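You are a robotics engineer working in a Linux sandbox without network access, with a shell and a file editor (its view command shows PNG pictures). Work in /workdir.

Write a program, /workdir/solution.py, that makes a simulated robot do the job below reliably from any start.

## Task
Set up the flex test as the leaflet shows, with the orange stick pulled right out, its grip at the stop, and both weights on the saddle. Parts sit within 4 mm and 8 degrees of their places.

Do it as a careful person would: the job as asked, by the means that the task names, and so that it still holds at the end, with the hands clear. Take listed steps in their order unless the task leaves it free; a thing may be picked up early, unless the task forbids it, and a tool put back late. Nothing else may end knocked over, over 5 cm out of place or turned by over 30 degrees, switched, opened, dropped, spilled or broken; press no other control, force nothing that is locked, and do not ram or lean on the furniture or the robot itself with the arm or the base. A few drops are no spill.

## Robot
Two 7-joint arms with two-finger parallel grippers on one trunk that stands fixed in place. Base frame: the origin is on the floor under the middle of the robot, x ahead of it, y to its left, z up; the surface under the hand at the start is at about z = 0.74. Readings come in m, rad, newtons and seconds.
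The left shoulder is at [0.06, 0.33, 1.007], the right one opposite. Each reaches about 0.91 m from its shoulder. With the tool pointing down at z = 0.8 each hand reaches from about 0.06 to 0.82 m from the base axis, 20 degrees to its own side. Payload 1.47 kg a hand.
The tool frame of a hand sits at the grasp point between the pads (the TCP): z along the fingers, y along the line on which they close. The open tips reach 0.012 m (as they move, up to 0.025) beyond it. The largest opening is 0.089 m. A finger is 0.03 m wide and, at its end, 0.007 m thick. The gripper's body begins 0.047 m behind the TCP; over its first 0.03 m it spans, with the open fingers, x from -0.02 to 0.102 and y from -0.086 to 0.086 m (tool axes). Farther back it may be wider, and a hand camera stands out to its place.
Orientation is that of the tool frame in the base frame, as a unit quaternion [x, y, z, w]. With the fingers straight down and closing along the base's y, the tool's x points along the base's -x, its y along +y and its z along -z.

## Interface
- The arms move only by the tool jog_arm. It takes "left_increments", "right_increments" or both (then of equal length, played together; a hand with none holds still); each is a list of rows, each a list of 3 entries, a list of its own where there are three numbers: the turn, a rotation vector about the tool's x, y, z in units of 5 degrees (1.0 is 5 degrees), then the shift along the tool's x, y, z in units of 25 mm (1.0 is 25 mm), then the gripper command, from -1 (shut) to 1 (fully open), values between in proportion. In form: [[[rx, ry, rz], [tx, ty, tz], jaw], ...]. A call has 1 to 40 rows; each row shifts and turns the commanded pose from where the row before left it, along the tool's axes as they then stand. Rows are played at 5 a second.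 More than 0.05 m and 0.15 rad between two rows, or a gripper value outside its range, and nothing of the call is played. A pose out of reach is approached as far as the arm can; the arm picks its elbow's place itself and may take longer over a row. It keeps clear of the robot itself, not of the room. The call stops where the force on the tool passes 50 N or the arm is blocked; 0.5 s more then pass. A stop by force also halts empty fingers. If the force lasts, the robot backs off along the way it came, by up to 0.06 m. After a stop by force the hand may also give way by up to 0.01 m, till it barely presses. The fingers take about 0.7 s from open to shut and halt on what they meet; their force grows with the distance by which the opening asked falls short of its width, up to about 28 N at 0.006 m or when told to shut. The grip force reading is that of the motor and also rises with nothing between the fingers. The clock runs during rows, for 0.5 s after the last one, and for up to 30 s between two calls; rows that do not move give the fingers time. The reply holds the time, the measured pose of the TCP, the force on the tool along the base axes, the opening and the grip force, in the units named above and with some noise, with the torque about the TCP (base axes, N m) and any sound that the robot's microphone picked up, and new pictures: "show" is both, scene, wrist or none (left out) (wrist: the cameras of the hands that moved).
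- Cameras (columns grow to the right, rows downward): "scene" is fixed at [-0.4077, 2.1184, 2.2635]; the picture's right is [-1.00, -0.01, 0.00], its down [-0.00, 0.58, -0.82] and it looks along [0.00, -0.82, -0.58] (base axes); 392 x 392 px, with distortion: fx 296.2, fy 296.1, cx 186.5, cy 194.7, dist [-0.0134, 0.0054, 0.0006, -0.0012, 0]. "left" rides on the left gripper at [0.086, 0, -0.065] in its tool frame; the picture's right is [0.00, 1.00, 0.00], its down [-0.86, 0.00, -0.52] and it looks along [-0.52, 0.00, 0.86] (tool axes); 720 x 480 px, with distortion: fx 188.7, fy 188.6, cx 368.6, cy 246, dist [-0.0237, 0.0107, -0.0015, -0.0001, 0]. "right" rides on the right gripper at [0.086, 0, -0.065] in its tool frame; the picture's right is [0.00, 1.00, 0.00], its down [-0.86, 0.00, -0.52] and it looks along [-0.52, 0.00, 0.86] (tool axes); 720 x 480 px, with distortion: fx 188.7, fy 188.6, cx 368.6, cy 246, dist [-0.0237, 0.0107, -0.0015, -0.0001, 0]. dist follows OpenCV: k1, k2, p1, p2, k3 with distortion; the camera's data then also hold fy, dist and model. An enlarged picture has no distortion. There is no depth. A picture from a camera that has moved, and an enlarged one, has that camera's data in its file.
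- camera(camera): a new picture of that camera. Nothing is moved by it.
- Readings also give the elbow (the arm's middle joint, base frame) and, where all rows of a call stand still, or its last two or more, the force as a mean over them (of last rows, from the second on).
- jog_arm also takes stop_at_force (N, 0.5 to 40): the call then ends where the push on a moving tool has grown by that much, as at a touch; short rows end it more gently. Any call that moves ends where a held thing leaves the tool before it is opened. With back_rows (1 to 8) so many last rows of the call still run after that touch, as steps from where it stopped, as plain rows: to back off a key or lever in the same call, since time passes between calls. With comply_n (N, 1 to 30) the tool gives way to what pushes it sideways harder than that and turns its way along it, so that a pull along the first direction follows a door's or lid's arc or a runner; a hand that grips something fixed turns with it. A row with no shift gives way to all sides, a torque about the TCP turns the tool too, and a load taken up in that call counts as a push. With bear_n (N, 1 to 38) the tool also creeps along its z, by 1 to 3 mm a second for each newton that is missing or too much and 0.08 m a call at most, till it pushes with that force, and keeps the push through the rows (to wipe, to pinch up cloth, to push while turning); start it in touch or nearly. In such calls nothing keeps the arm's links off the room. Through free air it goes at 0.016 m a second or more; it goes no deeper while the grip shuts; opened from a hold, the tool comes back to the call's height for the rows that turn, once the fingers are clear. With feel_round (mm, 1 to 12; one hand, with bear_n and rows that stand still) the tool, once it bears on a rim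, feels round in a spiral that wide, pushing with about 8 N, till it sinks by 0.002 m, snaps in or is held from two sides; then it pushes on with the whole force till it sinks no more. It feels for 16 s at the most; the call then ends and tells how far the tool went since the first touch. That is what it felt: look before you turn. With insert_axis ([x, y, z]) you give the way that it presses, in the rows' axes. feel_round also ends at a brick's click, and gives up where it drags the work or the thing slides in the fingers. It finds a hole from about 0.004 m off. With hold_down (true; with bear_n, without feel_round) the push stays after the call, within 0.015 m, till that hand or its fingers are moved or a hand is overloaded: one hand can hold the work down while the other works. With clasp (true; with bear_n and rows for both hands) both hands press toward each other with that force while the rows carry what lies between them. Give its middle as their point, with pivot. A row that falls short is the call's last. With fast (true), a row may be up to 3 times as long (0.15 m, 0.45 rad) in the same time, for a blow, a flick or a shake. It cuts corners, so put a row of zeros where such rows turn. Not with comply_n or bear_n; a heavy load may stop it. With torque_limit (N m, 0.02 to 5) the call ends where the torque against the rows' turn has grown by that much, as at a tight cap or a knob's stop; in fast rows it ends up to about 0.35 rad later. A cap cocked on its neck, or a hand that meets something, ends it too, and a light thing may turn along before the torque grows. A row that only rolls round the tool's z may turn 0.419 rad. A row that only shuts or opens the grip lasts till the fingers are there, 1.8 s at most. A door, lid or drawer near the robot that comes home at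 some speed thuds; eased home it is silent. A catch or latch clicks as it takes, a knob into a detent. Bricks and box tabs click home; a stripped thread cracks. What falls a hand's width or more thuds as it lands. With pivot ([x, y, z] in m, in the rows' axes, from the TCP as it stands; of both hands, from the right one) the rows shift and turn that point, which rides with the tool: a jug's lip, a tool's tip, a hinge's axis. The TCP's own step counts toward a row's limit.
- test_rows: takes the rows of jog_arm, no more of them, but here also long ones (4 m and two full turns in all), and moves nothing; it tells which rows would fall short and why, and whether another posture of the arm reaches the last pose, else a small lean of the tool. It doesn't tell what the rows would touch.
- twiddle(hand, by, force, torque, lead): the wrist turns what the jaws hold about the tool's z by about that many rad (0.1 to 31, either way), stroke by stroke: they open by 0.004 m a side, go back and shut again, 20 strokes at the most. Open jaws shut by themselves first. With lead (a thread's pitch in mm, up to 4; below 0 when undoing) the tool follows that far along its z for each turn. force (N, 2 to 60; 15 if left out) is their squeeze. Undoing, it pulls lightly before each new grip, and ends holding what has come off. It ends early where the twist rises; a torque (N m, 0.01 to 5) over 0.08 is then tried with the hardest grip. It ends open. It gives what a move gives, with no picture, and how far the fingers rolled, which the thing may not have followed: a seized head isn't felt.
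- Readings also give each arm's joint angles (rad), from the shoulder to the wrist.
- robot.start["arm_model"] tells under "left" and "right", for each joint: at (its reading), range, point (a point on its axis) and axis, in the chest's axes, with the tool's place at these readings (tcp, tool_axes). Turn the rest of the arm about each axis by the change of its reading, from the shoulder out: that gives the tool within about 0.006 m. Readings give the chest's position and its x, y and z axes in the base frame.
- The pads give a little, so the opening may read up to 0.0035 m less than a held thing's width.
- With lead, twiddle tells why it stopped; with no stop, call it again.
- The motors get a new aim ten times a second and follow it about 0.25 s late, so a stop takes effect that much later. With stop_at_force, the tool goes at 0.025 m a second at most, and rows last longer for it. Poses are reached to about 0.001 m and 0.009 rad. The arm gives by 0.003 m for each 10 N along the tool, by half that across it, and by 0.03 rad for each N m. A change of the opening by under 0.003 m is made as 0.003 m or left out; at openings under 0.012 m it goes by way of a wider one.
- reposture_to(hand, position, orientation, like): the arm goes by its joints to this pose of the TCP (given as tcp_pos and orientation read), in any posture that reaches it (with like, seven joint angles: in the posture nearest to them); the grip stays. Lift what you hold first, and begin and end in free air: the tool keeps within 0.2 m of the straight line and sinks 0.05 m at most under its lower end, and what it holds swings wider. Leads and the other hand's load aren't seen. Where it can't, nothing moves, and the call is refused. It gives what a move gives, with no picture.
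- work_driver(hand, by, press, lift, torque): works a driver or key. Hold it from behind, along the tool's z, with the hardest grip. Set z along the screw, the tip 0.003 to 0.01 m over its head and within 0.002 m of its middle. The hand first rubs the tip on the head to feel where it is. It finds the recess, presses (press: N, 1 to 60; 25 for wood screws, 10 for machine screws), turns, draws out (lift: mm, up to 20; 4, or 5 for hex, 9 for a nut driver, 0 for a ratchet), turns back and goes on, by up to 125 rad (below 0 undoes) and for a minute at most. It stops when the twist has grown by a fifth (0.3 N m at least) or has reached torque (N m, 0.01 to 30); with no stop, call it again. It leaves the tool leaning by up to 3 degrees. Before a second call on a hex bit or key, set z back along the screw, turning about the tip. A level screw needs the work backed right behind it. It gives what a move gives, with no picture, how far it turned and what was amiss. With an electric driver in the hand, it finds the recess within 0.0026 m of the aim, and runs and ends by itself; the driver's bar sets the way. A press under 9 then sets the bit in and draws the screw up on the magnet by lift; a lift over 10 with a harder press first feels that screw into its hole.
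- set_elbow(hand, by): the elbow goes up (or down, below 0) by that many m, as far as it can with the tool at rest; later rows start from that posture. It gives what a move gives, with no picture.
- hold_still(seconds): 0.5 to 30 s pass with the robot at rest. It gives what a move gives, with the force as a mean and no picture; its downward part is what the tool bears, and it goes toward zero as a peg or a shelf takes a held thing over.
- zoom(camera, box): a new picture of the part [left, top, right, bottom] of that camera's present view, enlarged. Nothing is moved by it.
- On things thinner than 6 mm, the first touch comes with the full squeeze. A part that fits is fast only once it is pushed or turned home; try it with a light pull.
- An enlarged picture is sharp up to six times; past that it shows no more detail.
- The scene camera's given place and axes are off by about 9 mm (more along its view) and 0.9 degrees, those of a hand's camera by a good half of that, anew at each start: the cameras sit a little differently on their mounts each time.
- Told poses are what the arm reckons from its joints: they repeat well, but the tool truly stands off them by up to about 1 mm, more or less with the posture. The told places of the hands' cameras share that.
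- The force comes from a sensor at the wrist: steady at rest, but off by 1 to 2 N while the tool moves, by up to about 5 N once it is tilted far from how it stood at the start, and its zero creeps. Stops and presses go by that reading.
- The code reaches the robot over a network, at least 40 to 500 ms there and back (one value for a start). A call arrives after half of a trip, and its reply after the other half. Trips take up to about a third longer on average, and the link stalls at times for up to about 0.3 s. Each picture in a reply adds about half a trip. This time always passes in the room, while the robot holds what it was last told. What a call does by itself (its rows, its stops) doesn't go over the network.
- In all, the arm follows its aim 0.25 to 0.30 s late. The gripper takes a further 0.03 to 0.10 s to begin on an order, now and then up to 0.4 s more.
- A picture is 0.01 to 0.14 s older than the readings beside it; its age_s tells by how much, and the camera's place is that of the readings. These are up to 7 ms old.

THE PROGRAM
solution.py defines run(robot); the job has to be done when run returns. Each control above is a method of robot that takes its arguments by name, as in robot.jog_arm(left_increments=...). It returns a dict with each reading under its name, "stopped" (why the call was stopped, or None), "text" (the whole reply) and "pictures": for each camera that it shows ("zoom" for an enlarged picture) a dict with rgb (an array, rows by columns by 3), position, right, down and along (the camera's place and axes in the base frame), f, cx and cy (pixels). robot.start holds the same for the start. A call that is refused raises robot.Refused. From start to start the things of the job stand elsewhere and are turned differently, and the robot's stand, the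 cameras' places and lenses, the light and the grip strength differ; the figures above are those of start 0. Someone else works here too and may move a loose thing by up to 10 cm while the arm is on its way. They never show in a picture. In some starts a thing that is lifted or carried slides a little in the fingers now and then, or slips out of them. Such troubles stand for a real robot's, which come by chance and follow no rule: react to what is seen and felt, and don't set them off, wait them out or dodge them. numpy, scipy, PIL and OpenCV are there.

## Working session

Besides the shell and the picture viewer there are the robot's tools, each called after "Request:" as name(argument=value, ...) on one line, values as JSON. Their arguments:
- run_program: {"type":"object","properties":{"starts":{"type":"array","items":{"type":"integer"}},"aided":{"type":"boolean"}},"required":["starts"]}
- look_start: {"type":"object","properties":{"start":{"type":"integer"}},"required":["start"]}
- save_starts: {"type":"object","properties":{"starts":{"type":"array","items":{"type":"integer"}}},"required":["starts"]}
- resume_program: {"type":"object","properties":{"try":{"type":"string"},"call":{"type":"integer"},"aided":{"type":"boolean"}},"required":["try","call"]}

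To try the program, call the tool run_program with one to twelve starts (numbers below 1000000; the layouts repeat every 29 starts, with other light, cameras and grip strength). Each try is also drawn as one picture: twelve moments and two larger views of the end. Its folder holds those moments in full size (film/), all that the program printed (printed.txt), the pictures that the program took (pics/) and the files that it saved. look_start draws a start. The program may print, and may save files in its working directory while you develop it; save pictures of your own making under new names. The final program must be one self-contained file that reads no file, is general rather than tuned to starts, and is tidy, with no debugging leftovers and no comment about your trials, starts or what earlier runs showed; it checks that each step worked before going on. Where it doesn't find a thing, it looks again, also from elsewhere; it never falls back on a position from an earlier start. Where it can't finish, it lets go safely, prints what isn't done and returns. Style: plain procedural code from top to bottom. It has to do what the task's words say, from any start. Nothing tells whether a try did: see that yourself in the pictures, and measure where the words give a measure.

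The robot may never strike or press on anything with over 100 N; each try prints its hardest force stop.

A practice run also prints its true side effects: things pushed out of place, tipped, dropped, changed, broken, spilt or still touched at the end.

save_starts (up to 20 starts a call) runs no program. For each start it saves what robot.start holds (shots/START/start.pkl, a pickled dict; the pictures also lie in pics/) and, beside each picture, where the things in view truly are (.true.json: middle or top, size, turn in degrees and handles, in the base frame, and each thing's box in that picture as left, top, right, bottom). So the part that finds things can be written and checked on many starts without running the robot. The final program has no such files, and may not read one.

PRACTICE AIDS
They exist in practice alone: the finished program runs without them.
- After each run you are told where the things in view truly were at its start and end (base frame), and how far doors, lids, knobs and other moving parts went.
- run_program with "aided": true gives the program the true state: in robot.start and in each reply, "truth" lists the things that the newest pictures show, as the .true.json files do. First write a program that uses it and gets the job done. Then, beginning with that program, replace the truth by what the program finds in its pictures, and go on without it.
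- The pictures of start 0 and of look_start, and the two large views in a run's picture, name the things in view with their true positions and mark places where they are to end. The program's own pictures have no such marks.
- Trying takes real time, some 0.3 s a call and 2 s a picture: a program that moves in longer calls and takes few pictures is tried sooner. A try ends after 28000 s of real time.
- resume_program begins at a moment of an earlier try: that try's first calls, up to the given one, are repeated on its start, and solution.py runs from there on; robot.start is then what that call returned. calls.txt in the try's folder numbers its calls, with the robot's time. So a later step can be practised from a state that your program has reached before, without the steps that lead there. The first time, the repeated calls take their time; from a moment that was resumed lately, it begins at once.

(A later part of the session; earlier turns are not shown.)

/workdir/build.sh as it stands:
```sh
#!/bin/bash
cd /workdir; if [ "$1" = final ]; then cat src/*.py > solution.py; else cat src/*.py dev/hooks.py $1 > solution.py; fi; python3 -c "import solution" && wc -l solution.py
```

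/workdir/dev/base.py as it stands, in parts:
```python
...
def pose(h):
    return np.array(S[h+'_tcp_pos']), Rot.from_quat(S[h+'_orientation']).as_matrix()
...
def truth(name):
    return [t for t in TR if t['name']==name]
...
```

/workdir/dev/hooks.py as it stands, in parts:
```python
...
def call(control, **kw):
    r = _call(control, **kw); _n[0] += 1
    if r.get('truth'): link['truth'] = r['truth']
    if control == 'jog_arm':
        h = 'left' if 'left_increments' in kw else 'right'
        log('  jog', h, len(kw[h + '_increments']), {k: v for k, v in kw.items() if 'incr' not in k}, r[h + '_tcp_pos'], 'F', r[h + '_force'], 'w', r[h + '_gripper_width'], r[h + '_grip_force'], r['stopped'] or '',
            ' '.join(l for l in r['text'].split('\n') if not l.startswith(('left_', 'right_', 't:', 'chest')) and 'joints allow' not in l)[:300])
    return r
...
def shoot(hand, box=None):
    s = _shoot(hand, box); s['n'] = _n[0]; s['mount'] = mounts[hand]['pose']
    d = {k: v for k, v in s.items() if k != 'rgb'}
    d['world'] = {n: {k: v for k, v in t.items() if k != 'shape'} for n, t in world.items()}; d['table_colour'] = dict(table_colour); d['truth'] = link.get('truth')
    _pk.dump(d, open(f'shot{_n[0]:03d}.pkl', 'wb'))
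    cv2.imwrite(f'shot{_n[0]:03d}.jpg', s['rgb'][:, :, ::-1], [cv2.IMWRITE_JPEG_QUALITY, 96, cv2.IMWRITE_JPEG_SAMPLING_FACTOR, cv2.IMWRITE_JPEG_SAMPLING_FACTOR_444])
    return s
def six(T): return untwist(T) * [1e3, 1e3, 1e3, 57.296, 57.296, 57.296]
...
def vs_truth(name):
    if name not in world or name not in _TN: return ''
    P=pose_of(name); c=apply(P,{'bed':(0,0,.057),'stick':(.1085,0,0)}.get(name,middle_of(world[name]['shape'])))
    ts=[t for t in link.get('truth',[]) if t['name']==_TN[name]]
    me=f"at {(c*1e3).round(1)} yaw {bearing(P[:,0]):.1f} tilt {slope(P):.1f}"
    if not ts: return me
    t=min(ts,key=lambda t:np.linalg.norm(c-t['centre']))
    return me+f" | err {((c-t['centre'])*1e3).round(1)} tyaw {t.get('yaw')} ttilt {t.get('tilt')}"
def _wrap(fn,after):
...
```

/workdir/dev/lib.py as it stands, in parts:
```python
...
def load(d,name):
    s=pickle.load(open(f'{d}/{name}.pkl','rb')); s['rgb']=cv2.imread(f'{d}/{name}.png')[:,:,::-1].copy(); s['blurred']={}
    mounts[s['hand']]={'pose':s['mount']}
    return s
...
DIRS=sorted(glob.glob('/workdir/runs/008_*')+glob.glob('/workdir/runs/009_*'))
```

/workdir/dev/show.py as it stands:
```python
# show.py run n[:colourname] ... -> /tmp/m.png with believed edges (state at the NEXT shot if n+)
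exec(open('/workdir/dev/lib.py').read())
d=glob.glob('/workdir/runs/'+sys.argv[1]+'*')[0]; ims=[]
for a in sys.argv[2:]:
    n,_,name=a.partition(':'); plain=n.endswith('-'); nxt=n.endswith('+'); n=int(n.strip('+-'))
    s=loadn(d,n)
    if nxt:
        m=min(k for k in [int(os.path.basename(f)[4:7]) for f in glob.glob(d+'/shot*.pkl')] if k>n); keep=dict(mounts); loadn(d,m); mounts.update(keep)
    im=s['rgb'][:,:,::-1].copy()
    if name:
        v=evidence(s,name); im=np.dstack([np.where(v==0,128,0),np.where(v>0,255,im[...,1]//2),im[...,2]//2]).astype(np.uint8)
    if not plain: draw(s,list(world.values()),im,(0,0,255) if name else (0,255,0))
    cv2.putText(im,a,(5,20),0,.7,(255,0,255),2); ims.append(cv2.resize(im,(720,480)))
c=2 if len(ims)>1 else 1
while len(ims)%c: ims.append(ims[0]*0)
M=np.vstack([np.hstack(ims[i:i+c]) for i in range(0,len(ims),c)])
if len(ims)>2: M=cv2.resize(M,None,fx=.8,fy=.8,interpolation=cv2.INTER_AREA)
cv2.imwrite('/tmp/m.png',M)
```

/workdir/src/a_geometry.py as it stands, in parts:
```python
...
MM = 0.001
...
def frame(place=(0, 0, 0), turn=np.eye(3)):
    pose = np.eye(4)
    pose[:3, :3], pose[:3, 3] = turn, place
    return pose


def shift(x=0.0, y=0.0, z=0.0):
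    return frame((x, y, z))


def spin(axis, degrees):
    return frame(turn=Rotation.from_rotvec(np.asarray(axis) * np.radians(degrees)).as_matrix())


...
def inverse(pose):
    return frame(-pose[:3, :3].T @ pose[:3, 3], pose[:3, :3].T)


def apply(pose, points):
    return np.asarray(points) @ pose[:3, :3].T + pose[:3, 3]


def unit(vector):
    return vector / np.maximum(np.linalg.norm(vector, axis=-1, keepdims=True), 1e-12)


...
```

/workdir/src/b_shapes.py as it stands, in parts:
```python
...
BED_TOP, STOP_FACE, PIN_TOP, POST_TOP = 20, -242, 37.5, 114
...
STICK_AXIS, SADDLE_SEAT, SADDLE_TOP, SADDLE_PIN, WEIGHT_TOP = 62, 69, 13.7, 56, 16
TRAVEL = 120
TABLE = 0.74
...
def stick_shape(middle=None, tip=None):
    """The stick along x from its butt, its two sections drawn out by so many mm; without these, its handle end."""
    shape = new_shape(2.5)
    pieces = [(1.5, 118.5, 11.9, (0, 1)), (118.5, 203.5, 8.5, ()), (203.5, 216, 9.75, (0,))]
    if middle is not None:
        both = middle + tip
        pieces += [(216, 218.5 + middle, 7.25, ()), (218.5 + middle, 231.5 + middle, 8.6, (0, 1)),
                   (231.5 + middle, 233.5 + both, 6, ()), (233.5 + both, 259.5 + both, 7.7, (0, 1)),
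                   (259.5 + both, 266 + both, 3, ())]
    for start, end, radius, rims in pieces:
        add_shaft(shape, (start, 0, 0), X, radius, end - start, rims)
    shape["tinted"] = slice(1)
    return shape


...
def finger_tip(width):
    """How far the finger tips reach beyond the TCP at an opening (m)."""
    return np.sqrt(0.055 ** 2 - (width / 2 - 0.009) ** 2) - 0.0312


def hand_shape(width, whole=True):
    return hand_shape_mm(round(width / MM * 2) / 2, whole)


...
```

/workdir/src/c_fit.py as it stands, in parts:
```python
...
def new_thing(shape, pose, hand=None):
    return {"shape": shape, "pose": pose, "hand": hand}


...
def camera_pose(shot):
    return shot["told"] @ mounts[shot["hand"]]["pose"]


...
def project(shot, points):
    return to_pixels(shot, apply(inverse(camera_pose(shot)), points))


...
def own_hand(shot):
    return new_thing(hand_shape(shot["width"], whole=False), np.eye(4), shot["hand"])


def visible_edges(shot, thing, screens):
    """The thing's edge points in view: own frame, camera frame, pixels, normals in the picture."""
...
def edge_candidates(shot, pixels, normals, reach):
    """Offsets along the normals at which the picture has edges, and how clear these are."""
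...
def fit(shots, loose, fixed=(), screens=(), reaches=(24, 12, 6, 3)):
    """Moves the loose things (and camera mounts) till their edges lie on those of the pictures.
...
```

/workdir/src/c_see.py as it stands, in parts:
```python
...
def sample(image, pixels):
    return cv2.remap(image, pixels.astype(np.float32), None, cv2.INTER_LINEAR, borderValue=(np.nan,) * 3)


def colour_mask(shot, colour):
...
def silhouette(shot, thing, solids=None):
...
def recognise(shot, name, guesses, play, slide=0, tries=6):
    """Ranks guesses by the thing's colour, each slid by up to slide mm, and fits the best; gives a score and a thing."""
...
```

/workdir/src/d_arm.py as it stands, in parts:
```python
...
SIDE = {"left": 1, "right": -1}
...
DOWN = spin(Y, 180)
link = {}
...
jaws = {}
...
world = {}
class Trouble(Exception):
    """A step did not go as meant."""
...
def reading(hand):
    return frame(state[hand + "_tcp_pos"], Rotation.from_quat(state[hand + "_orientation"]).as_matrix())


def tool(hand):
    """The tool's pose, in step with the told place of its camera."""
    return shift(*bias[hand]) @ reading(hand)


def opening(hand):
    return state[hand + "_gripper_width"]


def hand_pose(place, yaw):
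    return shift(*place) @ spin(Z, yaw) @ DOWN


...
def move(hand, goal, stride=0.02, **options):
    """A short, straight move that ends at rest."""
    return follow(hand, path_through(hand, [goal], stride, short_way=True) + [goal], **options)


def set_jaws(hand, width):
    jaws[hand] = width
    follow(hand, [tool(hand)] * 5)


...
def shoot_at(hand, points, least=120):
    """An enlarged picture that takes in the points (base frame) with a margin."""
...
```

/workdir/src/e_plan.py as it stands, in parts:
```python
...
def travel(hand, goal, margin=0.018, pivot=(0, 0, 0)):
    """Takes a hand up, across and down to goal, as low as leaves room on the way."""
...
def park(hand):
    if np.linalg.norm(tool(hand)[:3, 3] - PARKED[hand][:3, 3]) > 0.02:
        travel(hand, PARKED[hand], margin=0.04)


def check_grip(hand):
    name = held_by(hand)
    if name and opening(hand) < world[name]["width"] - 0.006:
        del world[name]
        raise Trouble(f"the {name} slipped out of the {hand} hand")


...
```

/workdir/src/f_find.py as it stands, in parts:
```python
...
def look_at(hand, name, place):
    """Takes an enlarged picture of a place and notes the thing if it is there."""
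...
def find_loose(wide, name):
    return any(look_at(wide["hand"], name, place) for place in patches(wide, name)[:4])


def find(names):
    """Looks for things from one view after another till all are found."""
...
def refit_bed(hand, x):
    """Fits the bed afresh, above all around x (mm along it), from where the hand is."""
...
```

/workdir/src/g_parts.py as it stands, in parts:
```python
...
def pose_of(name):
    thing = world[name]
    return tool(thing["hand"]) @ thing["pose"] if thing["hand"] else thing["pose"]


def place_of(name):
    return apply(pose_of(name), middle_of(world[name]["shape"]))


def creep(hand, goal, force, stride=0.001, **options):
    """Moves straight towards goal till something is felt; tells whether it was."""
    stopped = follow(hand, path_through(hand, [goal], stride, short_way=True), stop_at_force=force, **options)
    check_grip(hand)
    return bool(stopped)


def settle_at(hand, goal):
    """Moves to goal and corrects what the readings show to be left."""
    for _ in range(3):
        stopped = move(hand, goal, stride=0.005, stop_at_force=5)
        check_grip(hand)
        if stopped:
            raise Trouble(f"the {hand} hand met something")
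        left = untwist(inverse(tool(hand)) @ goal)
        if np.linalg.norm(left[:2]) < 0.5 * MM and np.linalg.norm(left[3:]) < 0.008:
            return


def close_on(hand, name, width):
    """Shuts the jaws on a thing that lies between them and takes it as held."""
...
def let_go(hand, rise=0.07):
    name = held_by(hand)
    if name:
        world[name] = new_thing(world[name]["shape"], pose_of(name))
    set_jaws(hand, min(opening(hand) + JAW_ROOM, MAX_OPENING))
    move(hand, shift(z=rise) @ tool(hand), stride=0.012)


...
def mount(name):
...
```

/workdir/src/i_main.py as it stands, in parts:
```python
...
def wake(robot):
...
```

```bash
cd /workdir && cut -c1-220 runs/012_start0/log.txt | awk '/#33\]/{f=1} f'
```

```text
[51.9 #33]   jog left 7 {} [0.578, -0.2041, 0.8146] F [0.2, -0.6, 0.2] w 0.026 27.6  
[51.9 #34] recognise    grip rest n=3 score 0.94 (0.1s)
[51.9 #34] look_in_hand grip rest grasp [-0.09  1.65 35.63 -9.58  9.39 89.5 ] at [ 578.8 -206.1  798.4] yaw 23.3 tilt 0.2 | err [ 0.8  0.9 -1.6] tyaw 23.0 ttilt 0 (1.2s)
[58.2 #35]   jog left 25 {} [0.592, 0.3054, 0.8386] F [0.0, -0.5, 0.1] w 0.026 28.0  
[58.2 #37] fit_bed    score 0.92 (0.3s)
[58.2 #37] refit_bed at [565.8 122.1 794.9] yaw -98.0 tilt 0.0 | err [-0.2  1.1 -2.1] tyaw -98.0 ttilt 0 (2.4s)
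[58.2 #38] recognise    grip rest n=3 score 0.89 (0.1s)
[58.2 #38] look_in_hand grip rest grasp [-0.14  1.7  35.55 -9.49  9.37 89.56] at [593.8 305.5 822.5] yaw 81.8 tilt 0.3 | err [-0.2  0.5 -1.5] tyaw 82.0 ttilt 0 (1.5s)
[61.6 #39]   jog left 6 {'stop_at_force': 5} [0.5894, 0.3062, 0.8179] F [0.3, -0.6, 0.2] w 0.026 27.8  
[62.9 #40]   jog left 2 {'stop_at_force': 5} [0.5891, 0.305, 0.8186] F [0.3, -0.3, 0.5] w 0.026 28.2  
[64.1 #41]   jog left 2 {'stop_at_force': 5} [0.5903, 0.305, 0.8175] F [0.1, 0.0, -0.1] w 0.026 28.1  
[64.1 #42] recognise    grip rest n=3 score 0.91 (0.1s)
[64.1 #42] look_in_hand grip rest grasp [-0.13  1.71 35.54 -9.46  9.41 89.62] at [592.4 304.7 801.4] yaw 81.8 tilt 0.4 | err [ 0.4  0.7 -1.6] tyaw 82.0 ttilt 0 (1.1s)
[65.7 #43]   jog left 2 {'stop_at_force': 5} [0.5892, 0.3059, 0.8165] F [0.5, -0.3, 0.1] w 0.026 27.8  
[66.9 #44]   jog left 2 {'stop_at_force': 5} [0.5894, 0.306, 0.8163] F [0.0, -0.4, 0.1] w 0.026 28.1  
[72.6 #45]   jog left 26 {'stop_at_force': 7} [0.59, 0.306, 0.7959] F [-0.2, -0.3, 1.1] w 0.026 27.9 stopped in row 25 (left hand): the force on the tool changed by as much as was asked; the commanded pose now lies on th
[74.6 #46]   jog left 5 {} [0.5901, 0.3059, 0.7959] F [0.1, -0.4, 0.8] w 0.0395 0.0  
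[76.6 #47]   jog left 6 {} [0.5895, 0.306, 0.8526] F [-0.1, -0.5, 0.5] w 0.0395 0.0  
[76.6 #49] fit_bed    score 0.87 (0.2s)
[76.6 #49] refit_bed at [565.9 122.  794.9] yaw -98.0 tilt 0.1 | err [-0.1  1.  -2.1] tyaw -98.0 ttilt 0 (1.8s)
[76.6 #50] recognise    grip rest n=1 score 0.89 (0.0s)
[76.6 #50] is_seated grip rest True [-0.35  0.83  1.06  0.3   0.02  0.06] at [592.6 305.4 779.5] yaw -98.0 tilt 0.3 | err [ 0.6  0.4 -1.5] tyaw 82.0 ttilt 0 (2.8s)
[76.6 #50] plan_pick tip rest right direct True cost 0.0 w 0.026 lean 0 yaw 178 (0.1s)
[81.6 #51]   jog left 14 {} [0.361, 0.5815, 1.0422] F [-0.2, 0.0, 0.4] w 0.0395 0.2  
[85.4 #52]   jog right 13 {} [0.5728, -0.2743, 0.8551] F [-0.1, 0.3, -0.1] w 0.04 0.0  
[85.4 #53] recognise    tip rest n=18 score 0.83 (0.2s)
[85.4 #53] recognise    tip rest n=36 score 0.83 (0.2s)
[85.4 #53] look_at right tip rest True at [ 571.2 -275.7  771.2] yaw 88.3 tilt 0.0 | err [ 0.2 -0.7  0.2] tyaw -92.0 ttilt 0 (1.3s)
[85.4 #53] plan_pick tip rest right direct True cost 0.0 w 0.026 lean 0 yaw 178 (0.1s)
[87.8 #54]   jog right 4 {} [0.5704, -0.275, 0.8551] F [0.0, 0.3, -0.2] w 0.04 0.1  
[93.1 #55]   jog right 23 {'stop_at_force': 5} [0.5708, -0.2749, 0.7887] F [-0.2, 0.5, 0.1] w 0.04 0.0  
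[94.7 #56]   jog right 4 {'stop_at_force': 4} [0.57, -0.2752, 0.7856] F [0.0, 0.4, 0.1] w 0.04 0.1  
[96.9 #57]   jog right 5 {} [0.5699, -0.2749, 0.7844] F [-0.1, 0.5, 0.1] w 0.026 27.7  
[99.2 #58]   jog right 7 {} [0.5703, -0.2742, 0.8152] F [0.2, 0.4, -0.5] w 0.026 28.2  
[99.2 #59] recognise    tip rest n=3 score 0.81 (0.1s)
[99.2 #59] look_in_hand tip rest grasp [ 0.12  0.53 35.73  0.21  0.28 89.79] at [ 571.3 -275.2  801.1] yaw 88.4 tilt 0.4 | err [-0.7 -1.2 -0.9] tyaw -92.0 ttilt 0 (1.1s)
[102.0 #60]   jog right 8 {} [0.5354, -0.0804, 0.8378] F [0.0, 0.5, -0.1] w 0.026 27.6  
[102.0 #62] fit_bed    score 0.92 (0.2s)
[102.0 #62] refit_bed at [565.7 120.5 796.7] yaw -98.0 tilt 0.0 | err [-0.3 -0.5 -0.3] tyaw -98.0 ttilt 0 (2.4s)
[102.0 #63] recognise    tip rest n=3 score 0.88 (0.1s)
[102.0 #63] look_in_hand tip rest grasp [ 0.14  0.47 35.77  0.23  0.27 89.77] at [536.6 -81.5 823.9] yaw 82.2 tilt 0.3 | err [-0.4 -0.5 -0.1] tyaw -98.0 ttilt 1 (1.6s)
[105.1 #64]   jog right 5 {'stop_at_force': 5} [0.5362, -0.0816, 0.8188] F [-0.1, 0.4, -0.2] w 0.026 28.6  
[106.3 #65]   jog right 2 {'stop_at_force': 5} [0.5364, -0.0813, 0.82] F [0.0, 0.1, -0.2] w 0.026 27.9  
[106.3 #66] recognise    tip rest n=3 score 0.88 (0.1s)
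[106.3 #66] look_in_hand tip rest grasp [ 0.12  0.46 35.78  0.2   0.27 89.79] at [537.1 -82.4 805.8] yaw 82.1 tilt 0.3 | err [-0.9 -0.4 -0.2] tyaw -98.0 ttilt 0 (1.0s)
[107.9 #67]   jog right 2 {'stop_at_force': 5} [0.5362, -0.0816, 0.8177] F [-0.1, 0.3, -0.7] w 0.026 27.6  
[113.9 #68]   jog right 26 {'stop_at_force': 7} [0.5359, -0.0817, 0.7959] F [-0.2, 0.3, 0.1] w 0.026 28.0 stopped in row 26 (right hand): the force on the tool changed by as much as was asked; the commanded pose now lies
[115.9 #69]   jog right 5 {} [0.5359, -0.0817, 0.7959] F [0.2, 0.5, -0.1] w 0.0403 0.1  
[117.9 #70]   jog right 6 {} [0.5365, -0.0816, 0.8533] F [0.2, 0.3, 0.1] w 0.0403 0.0  
[117.9 #72] fit_bed    score 0.91 (0.2s)
[117.9 #72] refit_bed at [565.9 120.2 796.7] yaw -98.0 tilt 0.0 | err [-0.1 -0.8 -0.3] tyaw -98.0 ttilt 0 (2.2s)
[117.9 #73] recognise    tip rest n=1 score 0.86 (0.0s)
[117.9 #73] is_seated tip rest True [ 0.12  0.03  0.28 -0.38  0.04  0.13] at [537.6 -82.9 782.1] yaw -97.8 tilt 0.4 | err [-0.4 -0.9  0.1] tyaw -98.0 ttilt 0 (3.2s)
```

```bash
cd /workdir && grep -m1 -o "stopped in row.*" runs/012_start0/log.txt; cat > /tmp/run2.py <<'EOF'
def run(robot):
    wake(robot)
    travel('left',hand_pose((0.5,0.25,0.95),150)); P=reading('left')
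    def rep(tag): print(tag, six(inverse(P)@reading('left')).round(1)[:5])
    def rows(st,n=1,**k): call('jog_arm',left_increments=[[[0,0,0],[v/25 for v in st],1]]+[[[0,0,0],[0,0,0],1]]*n,**k)
    for i in range(3): rows((0,0,0)); rep('zero')
    for i in range(6): rows((0.5,0,0)); rep('+.5x')
    for i in range(3): rows((0,0,0),6); rep('zero long')
    for i in range(6): rows((0,-2*(-1)**i,0)); rep('-+2y')
    for i in range(6): rows((0,0,-20*(-1)**i),3); rep('-+20z')
EOF
./build.sh /tmp/run2.py
```

```text
stopped in row 25 (left hand): the force on the tool changed by as much as was asked; the commanded pose now lies on the row's line, as far along as the tool got stopped in row 25 (left hand): the force on the tool changed by as much as was asked; the commanded pose now lies on the row's line, as far along as the tool got
1339 solution.py
```

Request:
run_program(starts=[0], aided=true)

```text
start 0: the program ran to its end; ended at 54 s after 37 calls; force stops 0; side effects: none; picture: runs/013_start0/film.png
truly, at the start (base frame, m): flex test bed middle [0.566, 0.121, 0.797], turned -98.0 degrees; orange test stick middle [0.628, 0.491, 0.775], turned 6.0 degrees; grip rest middle [0.578, -0.206, 0.77], turned 23.0 degrees; tip rest middle [0.571, -0.275, 0.771], turned -92.0 degrees; load saddle middle [0.68, -0.213, 0.777], turned 20.0 degrees; disc weight middle [0.496, -0.181, 0.757], turned 180.0 degrees; disc weight middle [0.376, -0.328, 0.748], turned 118.0 degrees
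truly, at the end (base frame, m): flex test bed middle [0.566, 0.121, 0.797], turned -98.0 degrees; orange test stick middle [0.628, 0.491, 0.775], turned 6.0 degrees; grip rest middle [0.578, -0.206, 0.77], turned 23.0 degrees; tip rest middle [0.571, -0.275, 0.771], turned -92.0 degrees; load saddle middle [0.68, -0.213, 0.777], turned 20.0 degrees; disc weight middle [0.496, -0.181, 0.757], turned 180.0 degrees; disc weight middle [0.376, -0.328, 0.748], turned 118.0 degrees; orange test stick middle section middle [0.659, 0.495, 0.775], slid to 0.0 (shut 0.0, open 0.12); stick board middle [0.653, 0.494, 0.756], turned -84.0 degrees; orange test stick tip section middle [0.686, 0.497, 0.775], slid to 0.0 (shut 0.0, open 0.12); flex test leaflet middle [0.82, 0.082, 0.873], turned -91.0 degrees
truly, parts that move: orange test stick middle section slides from 0 (shut) to 120 (open) mm: 0 at the start, 0 to 0 on the way, 0 at the end; orange test stick tip section slides from 0 (shut) to 120 (open) mm: 0 at the start, 0 to 0 on the way, 0 at the end
zero [ 0.   0.1 -0.1 -0.  -0. ]
zero [ 0.   0.1 -0.1 -0.  -0. ]
zero [ 0.   0.1 -0.1 -0.  -0. ]
+.5x [ 0.   0.1 -0.1 -0.  -0. ]
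+.5x [ 0.7 -0.5 -0.  -0.  -0. ]
+.5x [ 0.7 -0.5 -0.  -0.  -0. ]
+.5x [ 2.  -0.2  0.1 -0.  -0. ]
+.5x [ 1.9 -0.3  0.1 -0.  -0. ]
+.5x [ 1.9 -0.3  0.1 -0.  -0. ]
zero long [ 1.9 -0.3  0.1 -0.  -0. ]
zero long [ 1.9 -0.3  0.1 -0.  -0. ]
zero long [ 1.9 -0.3  0.1 -0.  -0. ]
-+2y [ 2.6 -1.6 -0.1 -0.  -0. ]
-+2y [ 3.1 -0.6 -0.1 -0.  -0. ]
-+2y [ 2.4 -1.6 -0.  -0.  -0. ]
-+2y [ 2.8 -0.7  0.1 -0.  -0. ]
-+2y [ 3.2 -2.4  0.1 -0.  -0. ]
-+2y [ 2.8 -0.7 -0.2 -0.  -0. ]
-+20z [  2.3  -0.6 -20.   -0.   -0. ]
-+20z [ 2.5 -0.5 -0.6 -0.  -0. ]
-+20z [  2.3  -0.1 -19.9  -0.   -0. ]
-+20z [ 2.6 -0.3 -0.5 -0.  -0. ]
-+20z [  2.4  -0.1 -19.9  -0.   -0. ]
-+20z [ 2.6 -0.3 -0.2 -0.  -0. ]
```

```bash
cd /workdir && cat > src/h_stick.py <<'EOF'


# ---------------------------------------------------------------- the stick

TUBE_HOLD, CAP_HOLD = 148, 252


def stick_grasp(along, width, pitch, depth):
    """The tool's pose in the stick's frame: so far along it, the camera toward its tip and raised by pitch."""
    return shift(along * MM) @ spin(Z, 180) @ DOWN @ spin(Y, pitch) @ shift(z=depth * MM - finger_tip(width * MM))


def level_stick(pose):
    """The same stick with its z axis as near to upright as it goes."""
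    aside = unit(np.cross(Z, pose[:3, 0]))
    return frame(pose[:3, 3], np.column_stack([pose[:3, 0], aside, np.cross(pose[:3, 0], aside)]))


def drawn_out(shot, pose):
    """How far the middle and the tip section are out (mm), from the black collars along the stick."""
    along = np.arange(180, 520, 0.5)
    eye = apply(inverse(pose), camera_pose(shot)[:3, 3])
    toward = unit(eye * (0, 1, 1))
    lines = [along[:, None] * X + 6 * toward + aside * np.cross(X, toward) for aside in (-4.5, -2, 0, 2, 4.5)]
    black = colour_mask(shot, "black").astype(np.float32) * 2 - 1
    black[silhouette(shot, own_hand(shot)) > 0] = 0
    profile = np.nan_to_num(sample(black, project(shot, apply(pose, np.array(lines) * MM)))).min(0)
    total = np.cumsum(profile)
    first, middle, tip = np.meshgrid(np.arange(-6, 6.1, 0.5), *[np.arange(0, TRAVEL + 6, 0.5)] * 2, indexing="ij")
    score = sum(np.interp(end + moved, along, total) - np.interp(start + moved, along, total)
                for start, end, moved in [(203, 217, first), (218, 232, first + middle), (233, 260, first + middle + tip)])
    best = score > score.max() - 0.5
    if score.max() < 70:
        raise Trouble("the stick's collars cannot be made out")
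    return middle[best].mean(), tip[best].mean()


def note_sections(drawn):
    drawn = tuple(np.clip(drawn, 0, TRAVEL))
    world["stick"].update(shape=stick_shape(*drawn), drawn=drawn)


def take_stick():
    """Takes the stick by its tube with the left hand."""
    park("right")
    grasp = stick_grasp(TUBE_HOLD, 17, 35, 17)
    jaws["left"] = 0.045
    for _ in range(4):
        goal = world["stick"]["pose"] @ grasp
        travel("left", shift(z=0.1) @ goal)
        if not look_at("left", "stick", place_of("stick")) and not find_loose(shoot("left"), "stick"):
            raise Trouble("the stick is not where it was")
        if np.linalg.norm((world["stick"]["pose"] @ grasp - goal)[:3, 3]) < 0.02:
            break
    note_sections(drawn_out(shoot("left"), world["stick"]["pose"]))
    goal = level_stick(world["stick"]["pose"]) @ grasp
    move("left", shift(z=0.06) @ goal)
    if creep("left", goal, 5, stride=0.003):
        raise Trouble("the fingers met something beside the stick")
    close_on("left", "stick", 0.017)
    move("left", shift(z=0.04) @ tool("left"), stride=0.006)
    check_grip("left")


def look_at_held_stick():
    held = world["stick"]
    shot = shoot_at("left", apply(pose_of("stick"), [(0.06, 0, 0), (0.27, 0, 0)]))
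    pads = shift(z=finger_tip(opening("left")) - 0.015)
    guesses = [dict(held, pose=pads @ spin(Y, swing) @ inverse(pads) @ held["pose"] @ shift(x * MM, 0, z * MM))
               for x, z, swing in itertools.product(range(-12, 13, 4), range(-12, 5, 4), range(-8, 9, 4))]
    score, thing = recognise(shot, "stick", guesses, (4, 1, 4, 0.01, 4, 1), tries=15)
    if score < 0.6:
        raise Trouble("the stick cannot be made out between the fingers")
    world["stick"] = thing


def stick_from_right(points):
    """The held stick's pose as the right camera sees it, and that picture."""
    shot = shoot_at("right", apply(pose_of("stick"), np.array(points) * MM), least=200)
    stick = new_thing(world["stick"]["shape"], pose_of("stick"))
    left_hand = new_thing(hand_shape(opening("left")), tool("left"))
    fit([shot], [(stick, (2, 3, 2, 0.01, 0.5, 0.5))], screens=[left_hand], reaches=(16, 8, 4, 3))
    return stick["pose"], shot


def pull_out():
    """The left hand holds the stick in front of the robot, and the right hand draws it out by its cap."""
    station = shift(0.36, 0.33, TABLE + 0.07) @ spin(Z, -90)
    travel("left", station @ inverse(world["stick"]["pose"]))
    for _ in range(4):
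        look_at_held_stick()
        move("left", station @ inverse(world["stick"]["pose"]), stride=0.01)
        out = sum(world["stick"]["drawn"])
        grasp = stick_grasp(CAP_HOLD + out, 15, -22, 16)
        jaws["right"] = 0.04
        travel("right", level_stick(pose_of("stick")) @ shift(0.03, 0, 0.06) @ grasp)
        stick = level_stick(stick_from_right([(180, 0, 0), (270 + out, 0, 0)])[0])
        if creep("right", stick @ grasp, 5, stride=0.003):
            raise Trouble("the right hand met something beside the stick")
        set_jaws("right", 0)
        held = tool("right")
        move("right", shift(*stick[:3, 0] * (2 * TRAVEL - out - 10) * MM) @ held, stride=0.005)
        creep("right", shift(*stick[:3, 0] * (2 * TRAVEL - out + 12) * MM) @ held, 10)
        move("right", shift(*stick[:3, 0] * -2 * MM) @ tool("right"))
        set_jaws("right", 0.04)
        move("right", shift(z=0.05) @ tool("right"))
        check_grip("left")
        look_at_held_stick()
        note_sections((TRAVEL, TRAVEL))
        travel("right", level_stick(pose_of("stick")) @ shift(z=0.14) @ stick_grasp(400, 15, 0, 0))
        note_sections(drawn_out(*stick_from_right([(190, 0, 0), (520, 0, 0)])[::-1]))
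        if min(world["stick"]["drawn"]) > TRAVEL - 2.5:
            park("right")
            return
    raise Trouble("the stick would not come right out")


def stick_seat():
    return world["bed"]["pose"] @ shift(STOP_FACE * MM, 0, STICK_AXIS * MM)


def lay_stick():
    """Lowers the stick between the posts, brings its butt to the stop and lays it in the rests."""
    def holding(x, z):
        return stick_seat() @ shift(x * MM, 0, z * MM) @ inverse(world["stick"]["pose"])

    travel("left", holding(12, 85), pivot=apply(world["stick"]["pose"], (0.25, 0, 0)))
    look_at_held_stick()
    refit_bed("left", -100)
    settle_at("left", holding(12, 30))
    look_at_held_stick()
    refit_bed("left", -100)
    if creep("left", holding(4, 4), 4, stride=0.002):
        raise Trouble("the stick met something over the rests")
    if not creep("left", holding(-6, 4), 2.5, stride=0.0005):
        raise Trouble("the stick's butt did not meet the stop")
    move("left", shift(*stick_seat()[:3, 0] * 0.7 * MM) @ tool("left"))
    if not creep("left", shift(z=-0.014) @ tool("left"), 4):
        raise Trouble("the stick did not meet the rests")
    let_go("left", rise=0.1)
EOF
python3 - <<'EOF'
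p='/workdir/src/g_parts.py'; s=open(p).read()
s=s.replace('world[name] = new_thing(world[name]["shape"], pose_of(name))','world[name] = dict(world[name], pose=pose_of(name), hand=None)')
s=s.replace("np.linalg.norm(left[:2]) < 0.5 * MM and np.linalg.norm(left[3:]) < 0.008","np.linalg.norm(left[:2]) < 0.7 * MM and np.linalg.norm(left[3:]) < 0.01")
open(p,'w').write(s)
EOF
cat >> dev/hooks.py <<'EOF'
_wrap('drawn_out',lambda r,s,p:f"{np.round(r,1)} {[(t['name'][18:],t.get('slid_to') or t.get('joint') or t) for t in link.get('truth',[]) if 'section' in t['name']][:0]}")
_wrap('look_at_held_stick',lambda r:f"grasp {six(inverse(world['stick']['pose']) @ DOWN @ spin(Z,180))} pitch {np.degrees(np.arcsin(pose_of('stick')[2,0])):.2f} {vs_truth('stick')}")
_wrap('stick_from_right',lambda r,p:f"{six(inverse(pose_of('stick'))@r[0])}")
for _f in ('take_stick','pull_out','lay_stick'): _wrap(_f,lambda r,*a,**k:None)
EOF
sed -i "s/' '.join(l for l in r\['text'\].split('\\\\n') if not l.startswith(('left_', 'right_', 't:', 'chest'))/' '.join(l for l in r['text'].split('\\\\n') if not l.startswith(('left_', 'right_', 't:', 'chest', 'stopped'))/; s/r\['stopped'\] or '',/(r['stopped'] or '').replace('the force on the tool changed by as much as was asked','TOUCH').split('; the commanded')[0],/" dev/hooks.py
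cat > dev/run1.py <<'EOF'
def run(robot):
    try:
        wake(robot)
        find(['bed','leaflet','stick','board','grip rest','tip rest','saddle','first weight','second weight'])
        mount('grip rest'); mount('tip rest')
        take_stick(); pull_out(); lay_stick()
        for n in ('saddle','first weight','second weight'): mount(n)
        for h in SIDE: park(h)
    except Trouble as e: print('TROUBLE',e)
EOF
./build.sh dev/run1.py
```

```text
1482 solution.py
```

Request:
run_program(starts=[0], aided=true)

```text
start 0: the program ran to its end; ended at 142 s after 80 calls; force stops 0; side effects: none; picture: runs/014_start0/film.png
truly, at the start (base frame, m): flex test bed middle [0.566, 0.121, 0.797], turned -98.0 degrees; orange test stick middle [0.628, 0.491, 0.775], turned 6.0 degrees; grip rest middle [0.578, -0.206, 0.77], turned 23.0 degrees; tip rest middle [0.571, -0.275, 0.771], turned -92.0 degrees; load saddle middle [0.68, -0.213, 0.777], turned 20.0 degrees; disc weight middle [0.496, -0.181, 0.757], turned 180.0 degrees; disc weight middle [0.376, -0.328, 0.748], turned 118.0 degrees
truly, at the end (base frame, m): flex test bed middle [0.566, 0.121, 0.797], turned -98.0 degrees; orange test stick middle [0.371, 0.206, 0.752], turned -84.0 degrees; grip rest middle [0.592, 0.305, 0.781], turned 82.0 degrees; load saddle middle [0.68, -0.213, 0.777], turned 20.0 degrees; disc weight middle [0.376, -0.328, 0.748], turned 118.0 degrees; orange test stick middle section middle [0.374, 0.175, 0.752], slid to 0.0002 (shut 0.0, open 0.12); orange test stick tip section middle [0.377, 0.149, 0.752], slid to 0.0 (shut 0.0, open 0.12); stick board middle [0.654, 0.494, 0.756], turned -83.0 degrees
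truly, parts that move: orange test stick middle section slides from 0 (shut) to 120 (open) mm: 0 at the start, 0 to 0.2 on the way, 0.2 at the end; orange test stick tip section slides from 0 (shut) to 120 (open) mm: 0 at the start, 0 to 0 on the way, 0 at the end
TROUBLE the stick slipped out of the left hand
```

```bash
cd /workdir && cut -c1-200 runs/014_start0/log.txt | awk '/is_seated tip/{f=1} f' | grep -v "recognise  \|fit_bed  " | head -70
```

```text
[115.7 #71] is_seated tip rest True [ 0.18  0.18  0.29 -0.44  0.07  0.34] at [537.8 -82.8 782.2] yaw -97.6 tilt 0.4 | err [-0.2 -0.8  0.2] tyaw -98.0 ttilt 0 (3.0s)
[121.1 #72]   jog right 16 {} [0.358, -0.5177, 1.0424] F [0.1, 0.7, 0.4] w 0.0403 0.0  
[124.5 #73]   jog left 12 {} [0.6631, 0.4968, 0.88] F [0.4, -0.4, 1.0] w 0.0445 0.0  
[124.5 #74] look_at left stick True at [629.9 492.  770.4] yaw 6.3 tilt 1.2 | err [ 1.9  1.  -4.6] tyaw 6.0 ttilt 0 (1.0s)
[124.5 #75] drawn_out [1.3 0.2] [] (0.1s)
[127.2 #76]   jog left 4 {} [0.665, 0.4958, 0.8359] F [0.2, -0.3, 1.2] w 0.0445 0.0  
[132.0 #77]   jog left 20 {'stop_at_force': 5} [0.6641, 0.496, 0.7768] F [-0.7, -1.0, 3.9] w 0.0445 0.1  
[134.2 #78]   jog left 5 {} [0.6646, 0.4962, 0.7784] F [1.1, -0.3, 6.0] w 0.0169 27.9  
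[136.6 #79]   jog left 8 {} [0.6642, 0.4953, 0.8156] F [0.8, -0.3, -0.1] w 0.0169 28.2  
[141.9 #80]   jog left 24 {} [0.3613, 0.1861, 0.8625] F [0.0, -0.9, 0.7] w 0.0 21.0 stopped in row 22 (left hand): the held thing left the tool heard: thud
[141.9 #80] TROUBLE in travel the stick slipped out of the left hand
```

```bash
cd /workdir && cat > /tmp/t5.py <<'EOF'
exec(open('/workdir/dev/lib.py').read())
R=[]
for d in DIRS[2:]:
    TR=json.load(open(d+'/truth.json')); T={t['name']:t for t in TR}
    f=glob.glob(d+'/near*orange*.png')[0]; s=load(d,os.path.basename(f)[:-4]); t=T['orange test stick']
    P=shift(*t['centre'])@spin(Z,t['yaw'])@shift(-.1085); th=new_thing(stick_shape(0,0),P)
    fit([s],[(th,(2,5,.01,.01,.01,2))],reaches=(12,8,5,3))
    own,seen,px,n=visible_edges(s,th,[]); off,cl=edge_candidates(s,px,n,4); k=(cl*np.exp(-off**2/8)).argmax(1); o=off[np.arange(len(k)),k]; ok=cl[np.arange(len(k)),k]>.15
    axis=project(s,apply(th['pose'],own*[1,0,0])); out=np.sign(((px-axis)*n).sum(1)); mm=o*out*seen[:,2]/s['f']*1e3
    along=np.abs(n@unit(np.diff(project(s,apply(th['pose'],[(0,0,0),(.2,0,0)])),axis=0)[0])); x=own[:,0]*1e3
    row=[np.median(mm[ok&(along<.2)&(x>a)&(x<b)]) for a,b in [(3,117),(122,200),(205,215),(220,230),(235,258)]]
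    ax=np.sign(n@unit(np.diff(project(s,apply(th['pose'],[(0,0,0),(.2,0,0)])),axis=0)[0])); mx=o*ax*seen[:,2]/s['f']*1e3
    row+=[np.median(mx[ok&(along>.7)&(abs(x-a)<.1)]) for a in (1.5,118.5,203.5,218.5,233.5,259.5)]
    th2=new_thing(stick_shape(),th['pose']); fit([s],[(th2,(10,10,15,.01,3,5))],reaches=(8,5,3))
    R.append(row+[(apply(th2['pose'],(.1085,0,0))[2]-.775)*1e3,six(inverse(P)@th2['pose'])[4]])
print(np.array(R)); print(np.nanmedian(R,0))
EOF
python3 /tmp/t5.py 2>/dev/null
```

```text
[[-0.13 -0.28 -0.14  0.02 -0.07  0.19  0.8  -0.29 -0.97 -0.6  -0.51 -1.23  0.68]
 [-0.09 -0.15 -0.1   0.09  0.02 -0.21  0.19  0.25 -0.86 -0.26   nan -2.32  1.25]
 [-0.14 -0.26 -0.23 -0.03 -0.11 -0.34  0.37 -0.76  0.19  0.72 -1.17 -1.39  0.77]
 [-0.06 -0.37 -0.12  0.03 -0.02 -0.29  0.46 -0.63  0.45  0.49 -0.9  -1.1   0.95]
 [-0.09 -0.23 -0.16  0.   -0.07 -0.05  0.6  -0.43  0.69 -0.61 -0.69 -1.28  0.74]
 [-0.11 -0.12 -0.11  0.09  0.01 -0.11  0.05 -0.96 -0.02  0.76 -0.89 -1.51  0.54]
 [-0.09 -0.27 -0.09  0.09  0.01 -0.37  0.32  0.56 -0.65 -0.14 -1.69 -2.17  1.32]
 [-0.05 -0.23 -0.08  0.12  0.06 -0.19  0.31 -0.84  0.11  0.23 -0.83 -1.24  0.86]
 [-0.15 -0.29 -0.29 -0.09 -0.15 -0.32  0.13 -0.86  0.07  0.53 -1.41 -1.64  0.63]
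 [-0.06 -0.19 -0.14  0.06 -0.02 -0.7   0.11 -1.05 -0.22  0.36 -1.31 -1.28  1.01]]
[-0.09 -0.25 -0.13  0.05 -0.02 -0.25  0.32 -0.69  0.02  0.29 -0.9  -1.33  0.81]
```

```bash
cd /workdir && python3 - <<'EOF'
p='/workdir/src/b_shapes.py'; s=open(p).read()
s=s.replace("[(1.5, 118.5, 11.9, (0, 1)), (118.5, 203.5, 8.5, ()), (203.5, 216, 9.75, (0,))]","[(1.4, 118.7, 11.8, (0, 1)), (118.7, 202.8, 8.27, ()), (202.8, 216, 9.6, (0,))]")
s=s.replace("231.5 + middle, 8.6,","231.5 + middle, 8.65,").replace("(231.5 + middle, 233.5 + both, 6, ()), (233.5 + both, 259.5 + both, 7.7, (0, 1))","(231.5 + middle, 233.7 + both, 6, ()), (233.7 + both, 258.7 + both, 7.7, (0, 1))").replace("(259.5 + both, 266","(258.7 + both, 266")
open(p,'w').write(s)
p='/workdir/src/h_stick.py'; s=open(p).read()
s=s.replace("stick_grasp(TUBE_HOLD, 17, 35, 17)","stick_grasp(TUBE_HOLD, 17, 35, 15)")
open(p,'w').write(s)
EOF
sed -i 's/(1.5,118.5,203.5,218.5,233.5,259.5)/(1.4,118.7,202.8,218.5,233.7,258.7)/' /tmp/t5.py; python3 /tmp/t5.py 2>/dev/null | tail -1; ./build.sh dev/run1.py
```

```text
[ 0.   -0.01 -0.01 -0.01 -0.03 -0.17  0.16 -0.13  0.14  0.55 -0.38 -0.19  0.24]
1482 solution.py
```

Request:
run_program(starts=[1], aided=true)

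```text
start 1: the program ran to its end; ended at 249 s after 135 calls; force stops 0; side effects: flex stick is still touched; picture: runs/015_start1/film.png
truly, at the start (base frame, m): flex test bed middle [0.591, 0.271, 0.797], turned -87.0 degrees; orange test stick middle [0.603, 0.633, 0.775], turned 9.0 degrees; grip rest middle [0.605, -0.053, 0.77], turned -91.0 degrees; tip rest middle [0.58, -0.117, 0.771], turned -9.0 degrees; load saddle middle [0.711, -0.108, 0.777], turned -91.0 degrees; disc weight middle [0.482, 0.045, 0.748], turned 127.0 degrees; disc weight middle [0.546, -0.231, 0.748], turned 87.0 degrees; flex test leaflet middle [0.796, 0.258, 0.873], turned -92.0 degrees
truly, at the end (base frame, m): flex test bed middle [0.591, 0.271, 0.797], turned -87.0 degrees; orange test stick middle [0.36, 0.223, 0.812], turned -90.0 degrees; grip rest middle [0.582, 0.456, 0.781], turned -87.0 degrees; tip rest middle [0.602, 0.066, 0.782], turned -87.0 degrees; load saddle middle [0.711, -0.108, 0.777], turned -91.0 degrees; disc weight middle [0.482, 0.045, 0.748], turned 127.0 degrees; orange test stick middle section middle [0.359, 0.192, 0.813], slid to 0.0 (shut 0.0, open 0.12); orange test stick tip section middle [0.359, 0.165, 0.814], slid to 0.0 (shut 0.0, open 0.12); weight board middle [0.62, -0.093, 0.744], turned -91.0 degrees; flex test leaflet middle [0.796, 0.258, 0.873], turned -92.0 degrees
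truly, parts that move: orange test stick middle section slides from 0 (shut) to 120 (open) mm: 0 at the start, 0 to 0 on the way, 0 at the end; orange test stick tip section slides from 0 (shut) to 120 (open) mm: 0 at the start, 0 to 0 on the way, 0 at the end
TROUBLE the stick cannot be made out between the fingers
```

```bash
cd /workdir && cut -c1-200 runs/015_start1/log.txt | awk '/is_seated tip/{f=1} f' | grep -v "recognise  \|fit_bed  " | head -60
```

```text
[202.6 #121] is_seated tip rest True [-0.48 -0.22 -0.53 -0.2   0.09  0.07] at [601.8  66.6 780.7] yaw -87.1 tilt 0.0 | err [-0.2  0.6 -1.3] tyaw -87.0 ttilt 0 (3.3s)
[208.8 #122]   jog right 20 {} [0.3589, -0.5207, 1.0391] F [0.0, 0.3, -0.1] w 0.04 0.0  
[212.4 #123]   jog left 13 {} [0.6354, 0.6389, 0.8815] F [0.6, -0.3, -0.6] w 0.0452 0.1  
[212.4 #124] look_at left stick True at [506.9 617.7 778. ] yaw -171.0 tilt 0.8 | err [-96.1 -15.3   3. ] tyaw 9.0 ttilt 0 (1.4s)
[220.9 #125]   jog left 35 {} [0.4735, 0.612, 0.8876] F [0.0, -0.3, -0.7] w 0.0452 0.1  
[220.9 #126] look_at left stick True at [601.5 633.  777.4] yaw 9.2 tilt 0.7 | err [-1.5  0.   2.4] tyaw 9.0 ttilt 0 (1.0s)
[229.3 #127]   jog left 35 {} [0.6353, 0.6384, 0.8851] F [0.5, -0.4, -0.6] w 0.0452 0.0  
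[229.3 #128] look_at left stick True at [605.4 632.9 772.7] yaw 9.0 tilt 2.1 | err [ 2.4 -0.1 -2.3] tyaw 9.0 ttilt 0 (1.2s)
[229.3 #129] drawn_out [0.8 0.3] [] (0.1s)
[232.0 #130]   jog left 4 {} [0.6397, 0.6384, 0.8397] F [0.4, -0.4, -0.6] w 0.0452 0.0  
[237.0 #131]   jog left 21 {'stop_at_force': 5} [0.6386, 0.6387, 0.7791] F [0.4, -0.5, -0.6] w 0.0452 0.1  
[239.2 #132]   jog left 5 {} [0.6386, 0.6386, 0.7792] F [0.3, -0.7, -0.7] w 0.0168 27.8  
[241.6 #133]   jog left 8 {} [0.6386, 0.6386, 0.8192] F [0.6, -0.5, -1.9] w 0.0168 28.0  
[248.7 #134]   jog left 30 {} [0.3602, 0.1879, 0.8176] F [0.3, -0.7, -1.9] w 0.0168 27.8  
[248.7 #135] TROUBLE in look_at_held_stick the stick cannot be made out between the fingers
```

```bash
cd /workdir && grep -v "jog\|fit_bed" runs/015_start1/log.txt | cut -c1-170 | awk '/find \[/{f=1} f' | grep -v "recognise  .* 0.[89]" | head -50; python3 dev/show.py 015 124+ 128+ 135 135:stick
```

```text
[31.6 #25] find ['bed', 'leaflet', 'stick', 'board', 'grip rest', 'tip rest', 'saddle', 'first weight', 'second weight'] bed at [591.3 272.2 795. ] yaw -87.3 tilt 0.1 | e
[31.6 #25] plan_pick grip rest left direct True cost 0.2 w 0.026 lean 0 yaw 180 (0.2s)
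[47.6 #28] look_at left grip rest True at [605.6 -53.  769.8] yaw 89.5 tilt 0.0 | err [ 0.6 -0.  -0.2] tyaw -91.0 ttilt 0 (1.1s)
[47.6 #28] plan_pick grip rest left direct True cost 0.0 w 0.026 lean 0 yaw 180 (0.2s)
[61.3 #34] look_in_hand grip rest grasp [ 0.05 -0.55 32.1   0.08  0.06 89.91] at [605.7 -52.6 799.5] yaw 89.6 tilt 0.2 | err [-0.3  0.4 -0.5] tyaw -90.0 ttilt 0 (1.1s)
[67.4 #38] look_in_hand grip rest grasp [ 0.04 -0.61 32.13  0.06  0.06 89.92] at [580.8 456.4 819.4] yaw 92.7 tilt 0.0 | err [-0.2  0.4 -0.6] tyaw -87.0 ttilt 0 (1.5s)
[70.6 #40] look_in_hand grip rest grasp [ 0.05 -0.61 32.13  0.05  0.06 89.9 ] at [582.4 455.1 803.6] yaw 92.7 tilt 0.0 | err [ 0.4  0.1 -0.4] tyaw -87.0 ttilt 0 (0.9s)
[82.2 #47] is_seated grip rest True [-0.4   0.19  1.15  0.05  0.03 -0.02] at [582.3 455.8 780.4] yaw -87.2 tilt 0.2 | err [ 0.3 -0.2 -0.6] tyaw -87.0 ttilt 0 (3.0s)
[82.2 #47] plan_pick tip rest right direct True cost 0.0 w 0.026 lean 0 yaw -99 (0.2s)
[91.5 #50] look_at right tip rest True at [ 579.8 -115.9  771.2] yaw -9.3 tilt 0.0 | err [-0.2  1.1  0.2] tyaw -9.0 ttilt 0 (1.0s)
[91.5 #50] plan_pick tip rest right direct True cost 0.0 w 0.026 lean 0 yaw -99 (0.2s)
[105.3 #56] look_in_hand tip rest grasp [ -0.13   0.33  37.19   0.18   0.11 -90.48] at [ 580.  -116.5  799.7] yaw -8.5 tilt 0.3 | err [-0.  -0.5 -1.3] tyaw -9.0 ttilt 0 (
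[109.2 #60] look_in_hand tip rest grasp [ -0.06   0.42  37.26   0.02   0.16 -90.41] at [600.9  66.1 822.9] yaw -87.2 tilt 0.3 | err [-0.1  0.1 -2.1] tyaw -88.0 ttilt 0 (1
[114.7 #64] look_in_hand tip rest grasp [ -0.08   0.45  37.28   0.05   0.24 -90.48] at [601.5  65.8 804.7] yaw -87.1 tilt 0.4 | err [-0.5 -0.2 -1.3] tyaw -88.0 ttilt 0 (0
[121.5 #70] look_in_hand tip rest grasp [ -0.02   0.43  37.27   0.05   0.2  -90.3 ] at [601.2  66.8 818. ] yaw -87.3 tilt 0.2 | err [ 0.2 -0.2 -2. ] tyaw -88.0 ttilt 0 (1
[124.5 #72] look_in_hand tip rest grasp [ -0.06   0.46  37.29   0.04   0.23 -90.43] at [601.7  65.6 805. ] yaw -87.2 tilt 0.2 | err [-0.3 -0.4 -2. ] tyaw -88.0 ttilt 0 (1
[131.3 #78] look_in_hand tip rest grasp [ -0.07   0.47  37.31   0.11   0.2  -90.39] at [601.9  66.6 818.7] yaw -87.2 tilt 0.2 | err [-0.1  0.6 -2.3] tyaw -88.0 ttilt 0 (1
[134.4 #80] look_in_hand tip rest grasp [ -0.05   0.47  37.31   0.1    0.18 -90.3 ] at [601.4  65.7 804.8] yaw -87.3 tilt 0.2 | err [-0.6 -0.3 -1.2] tyaw -88.0 ttilt 0 (1
[141.2 #86] look_in_hand tip rest grasp [ -0.09   0.45  37.29   0.09   0.2  -90.44] at [602.1  66.5 818.4] yaw -87.2 tilt 0.2 | err [ 0.1 -0.5 -1.6] tyaw -88.0 ttilt 0 (1
[144.2 #88] look_in_hand tip rest grasp [ -0.11   0.43  37.27   0.03   0.26 -90.59] at [602.   66.  805.1] yaw -87.0 tilt 0.6 | err [-0.   0.  -1.9] tyaw -88.0 ttilt 0 (1
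[157.7 #96] look_in_hand tip rest grasp [ -0.14   0.19  37.09   0.05   0.24 -90.59] at [360.1  19.7 792.2] yaw -30.1 tilt 0.3 | err [ 0.1 -0.3 -1.8] tyaw -31.0 ttilt 0 (1
[166.7 #100] plan_pick tip rest right direct True cost 0.0 w 0.026 lean 0 yaw -120 (0.2s)
[168.5 #102] look_at right tip rest True at [360.5  20.7 762.2] yaw 149.3 tilt 0.0 | err [0.5 0.7 0.2] tyaw -31.0 ttilt 0 (1.1s)
[168.5 #102] plan_pick tip rest right direct True cost 0.0 w 0.026 lean 0 yaw -121 (0.1s)
[182.1 #108] look_in_hand tip rest grasp [-0.   -0.5  37.93 -0.07 -0.14 90.07] at [360.5  19.9 790.4] yaw 149.3 tilt 0.1 | err [ 0.5 -0.1 -1.6] tyaw -31.0 ttilt 0 (1.0s)
[187.1 #112] look_in_hand tip rest grasp [-0.1  -0.7  38.09 -0.11 -0.17 90.17] at [601.1  66.7 825. ] yaw 92.6 tilt 0.6 | err [ 0.1  0.7 -2. ] tyaw -87.0 ttilt 0 (1.4s)
[190.7 #114] look_in_hand tip rest grasp [-0.08 -0.73 38.11 -0.08 -0.12 90.17] at [601.4  66.4 805. ] yaw 93.1 tilt 0.4 | err [-0.6  0.4 -2. ] tyaw -87.0 ttilt 0 (1.0s)
[202.6 #121] is_seated tip rest True [-0.48 -0.22 -0.53 -0.2   0.09  0.07] at [601.8  66.6 780.7] yaw -87.1 tilt 0.0 | err [-0.2  0.6 -1.3] tyaw -87.0 ttilt 0 (3.3s)
[212.4 #124] recognise    stick n=72 score 0.79 (0.3s)
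[212.4 #124] look_at left stick True at [506.9 617.7 778. ] yaw -171.0 tilt 0.8 | err [-96.1 -15.3   3. ] tyaw 9.0 ttilt 0 (1.4s)
[220.9 #126] look_at left stick True at [601.5 633.  777.4] yaw 9.2 tilt 0.7 | err [-1.5  0.   2.4] tyaw 9.0 ttilt 0 (1.0s)
[229.3 #128] recognise    stick n=72 score 0.77 (0.2s)
[229.3 #128] look_at left stick True at [605.4 632.9 772.7] yaw 9.0 tilt 2.1 | err [ 2.4 -0.1 -2.3] tyaw 9.0 ttilt 0 (1.2s)
[229.3 #129] drawn_out [0.8 0.3] [] (0.1s)
[248.7 #135] recognise    stick n=175 score 0.52 (0.5s)
[248.7 #135] TROUBLE in look_at_held_stick the stick cannot be made out between the fingers
```

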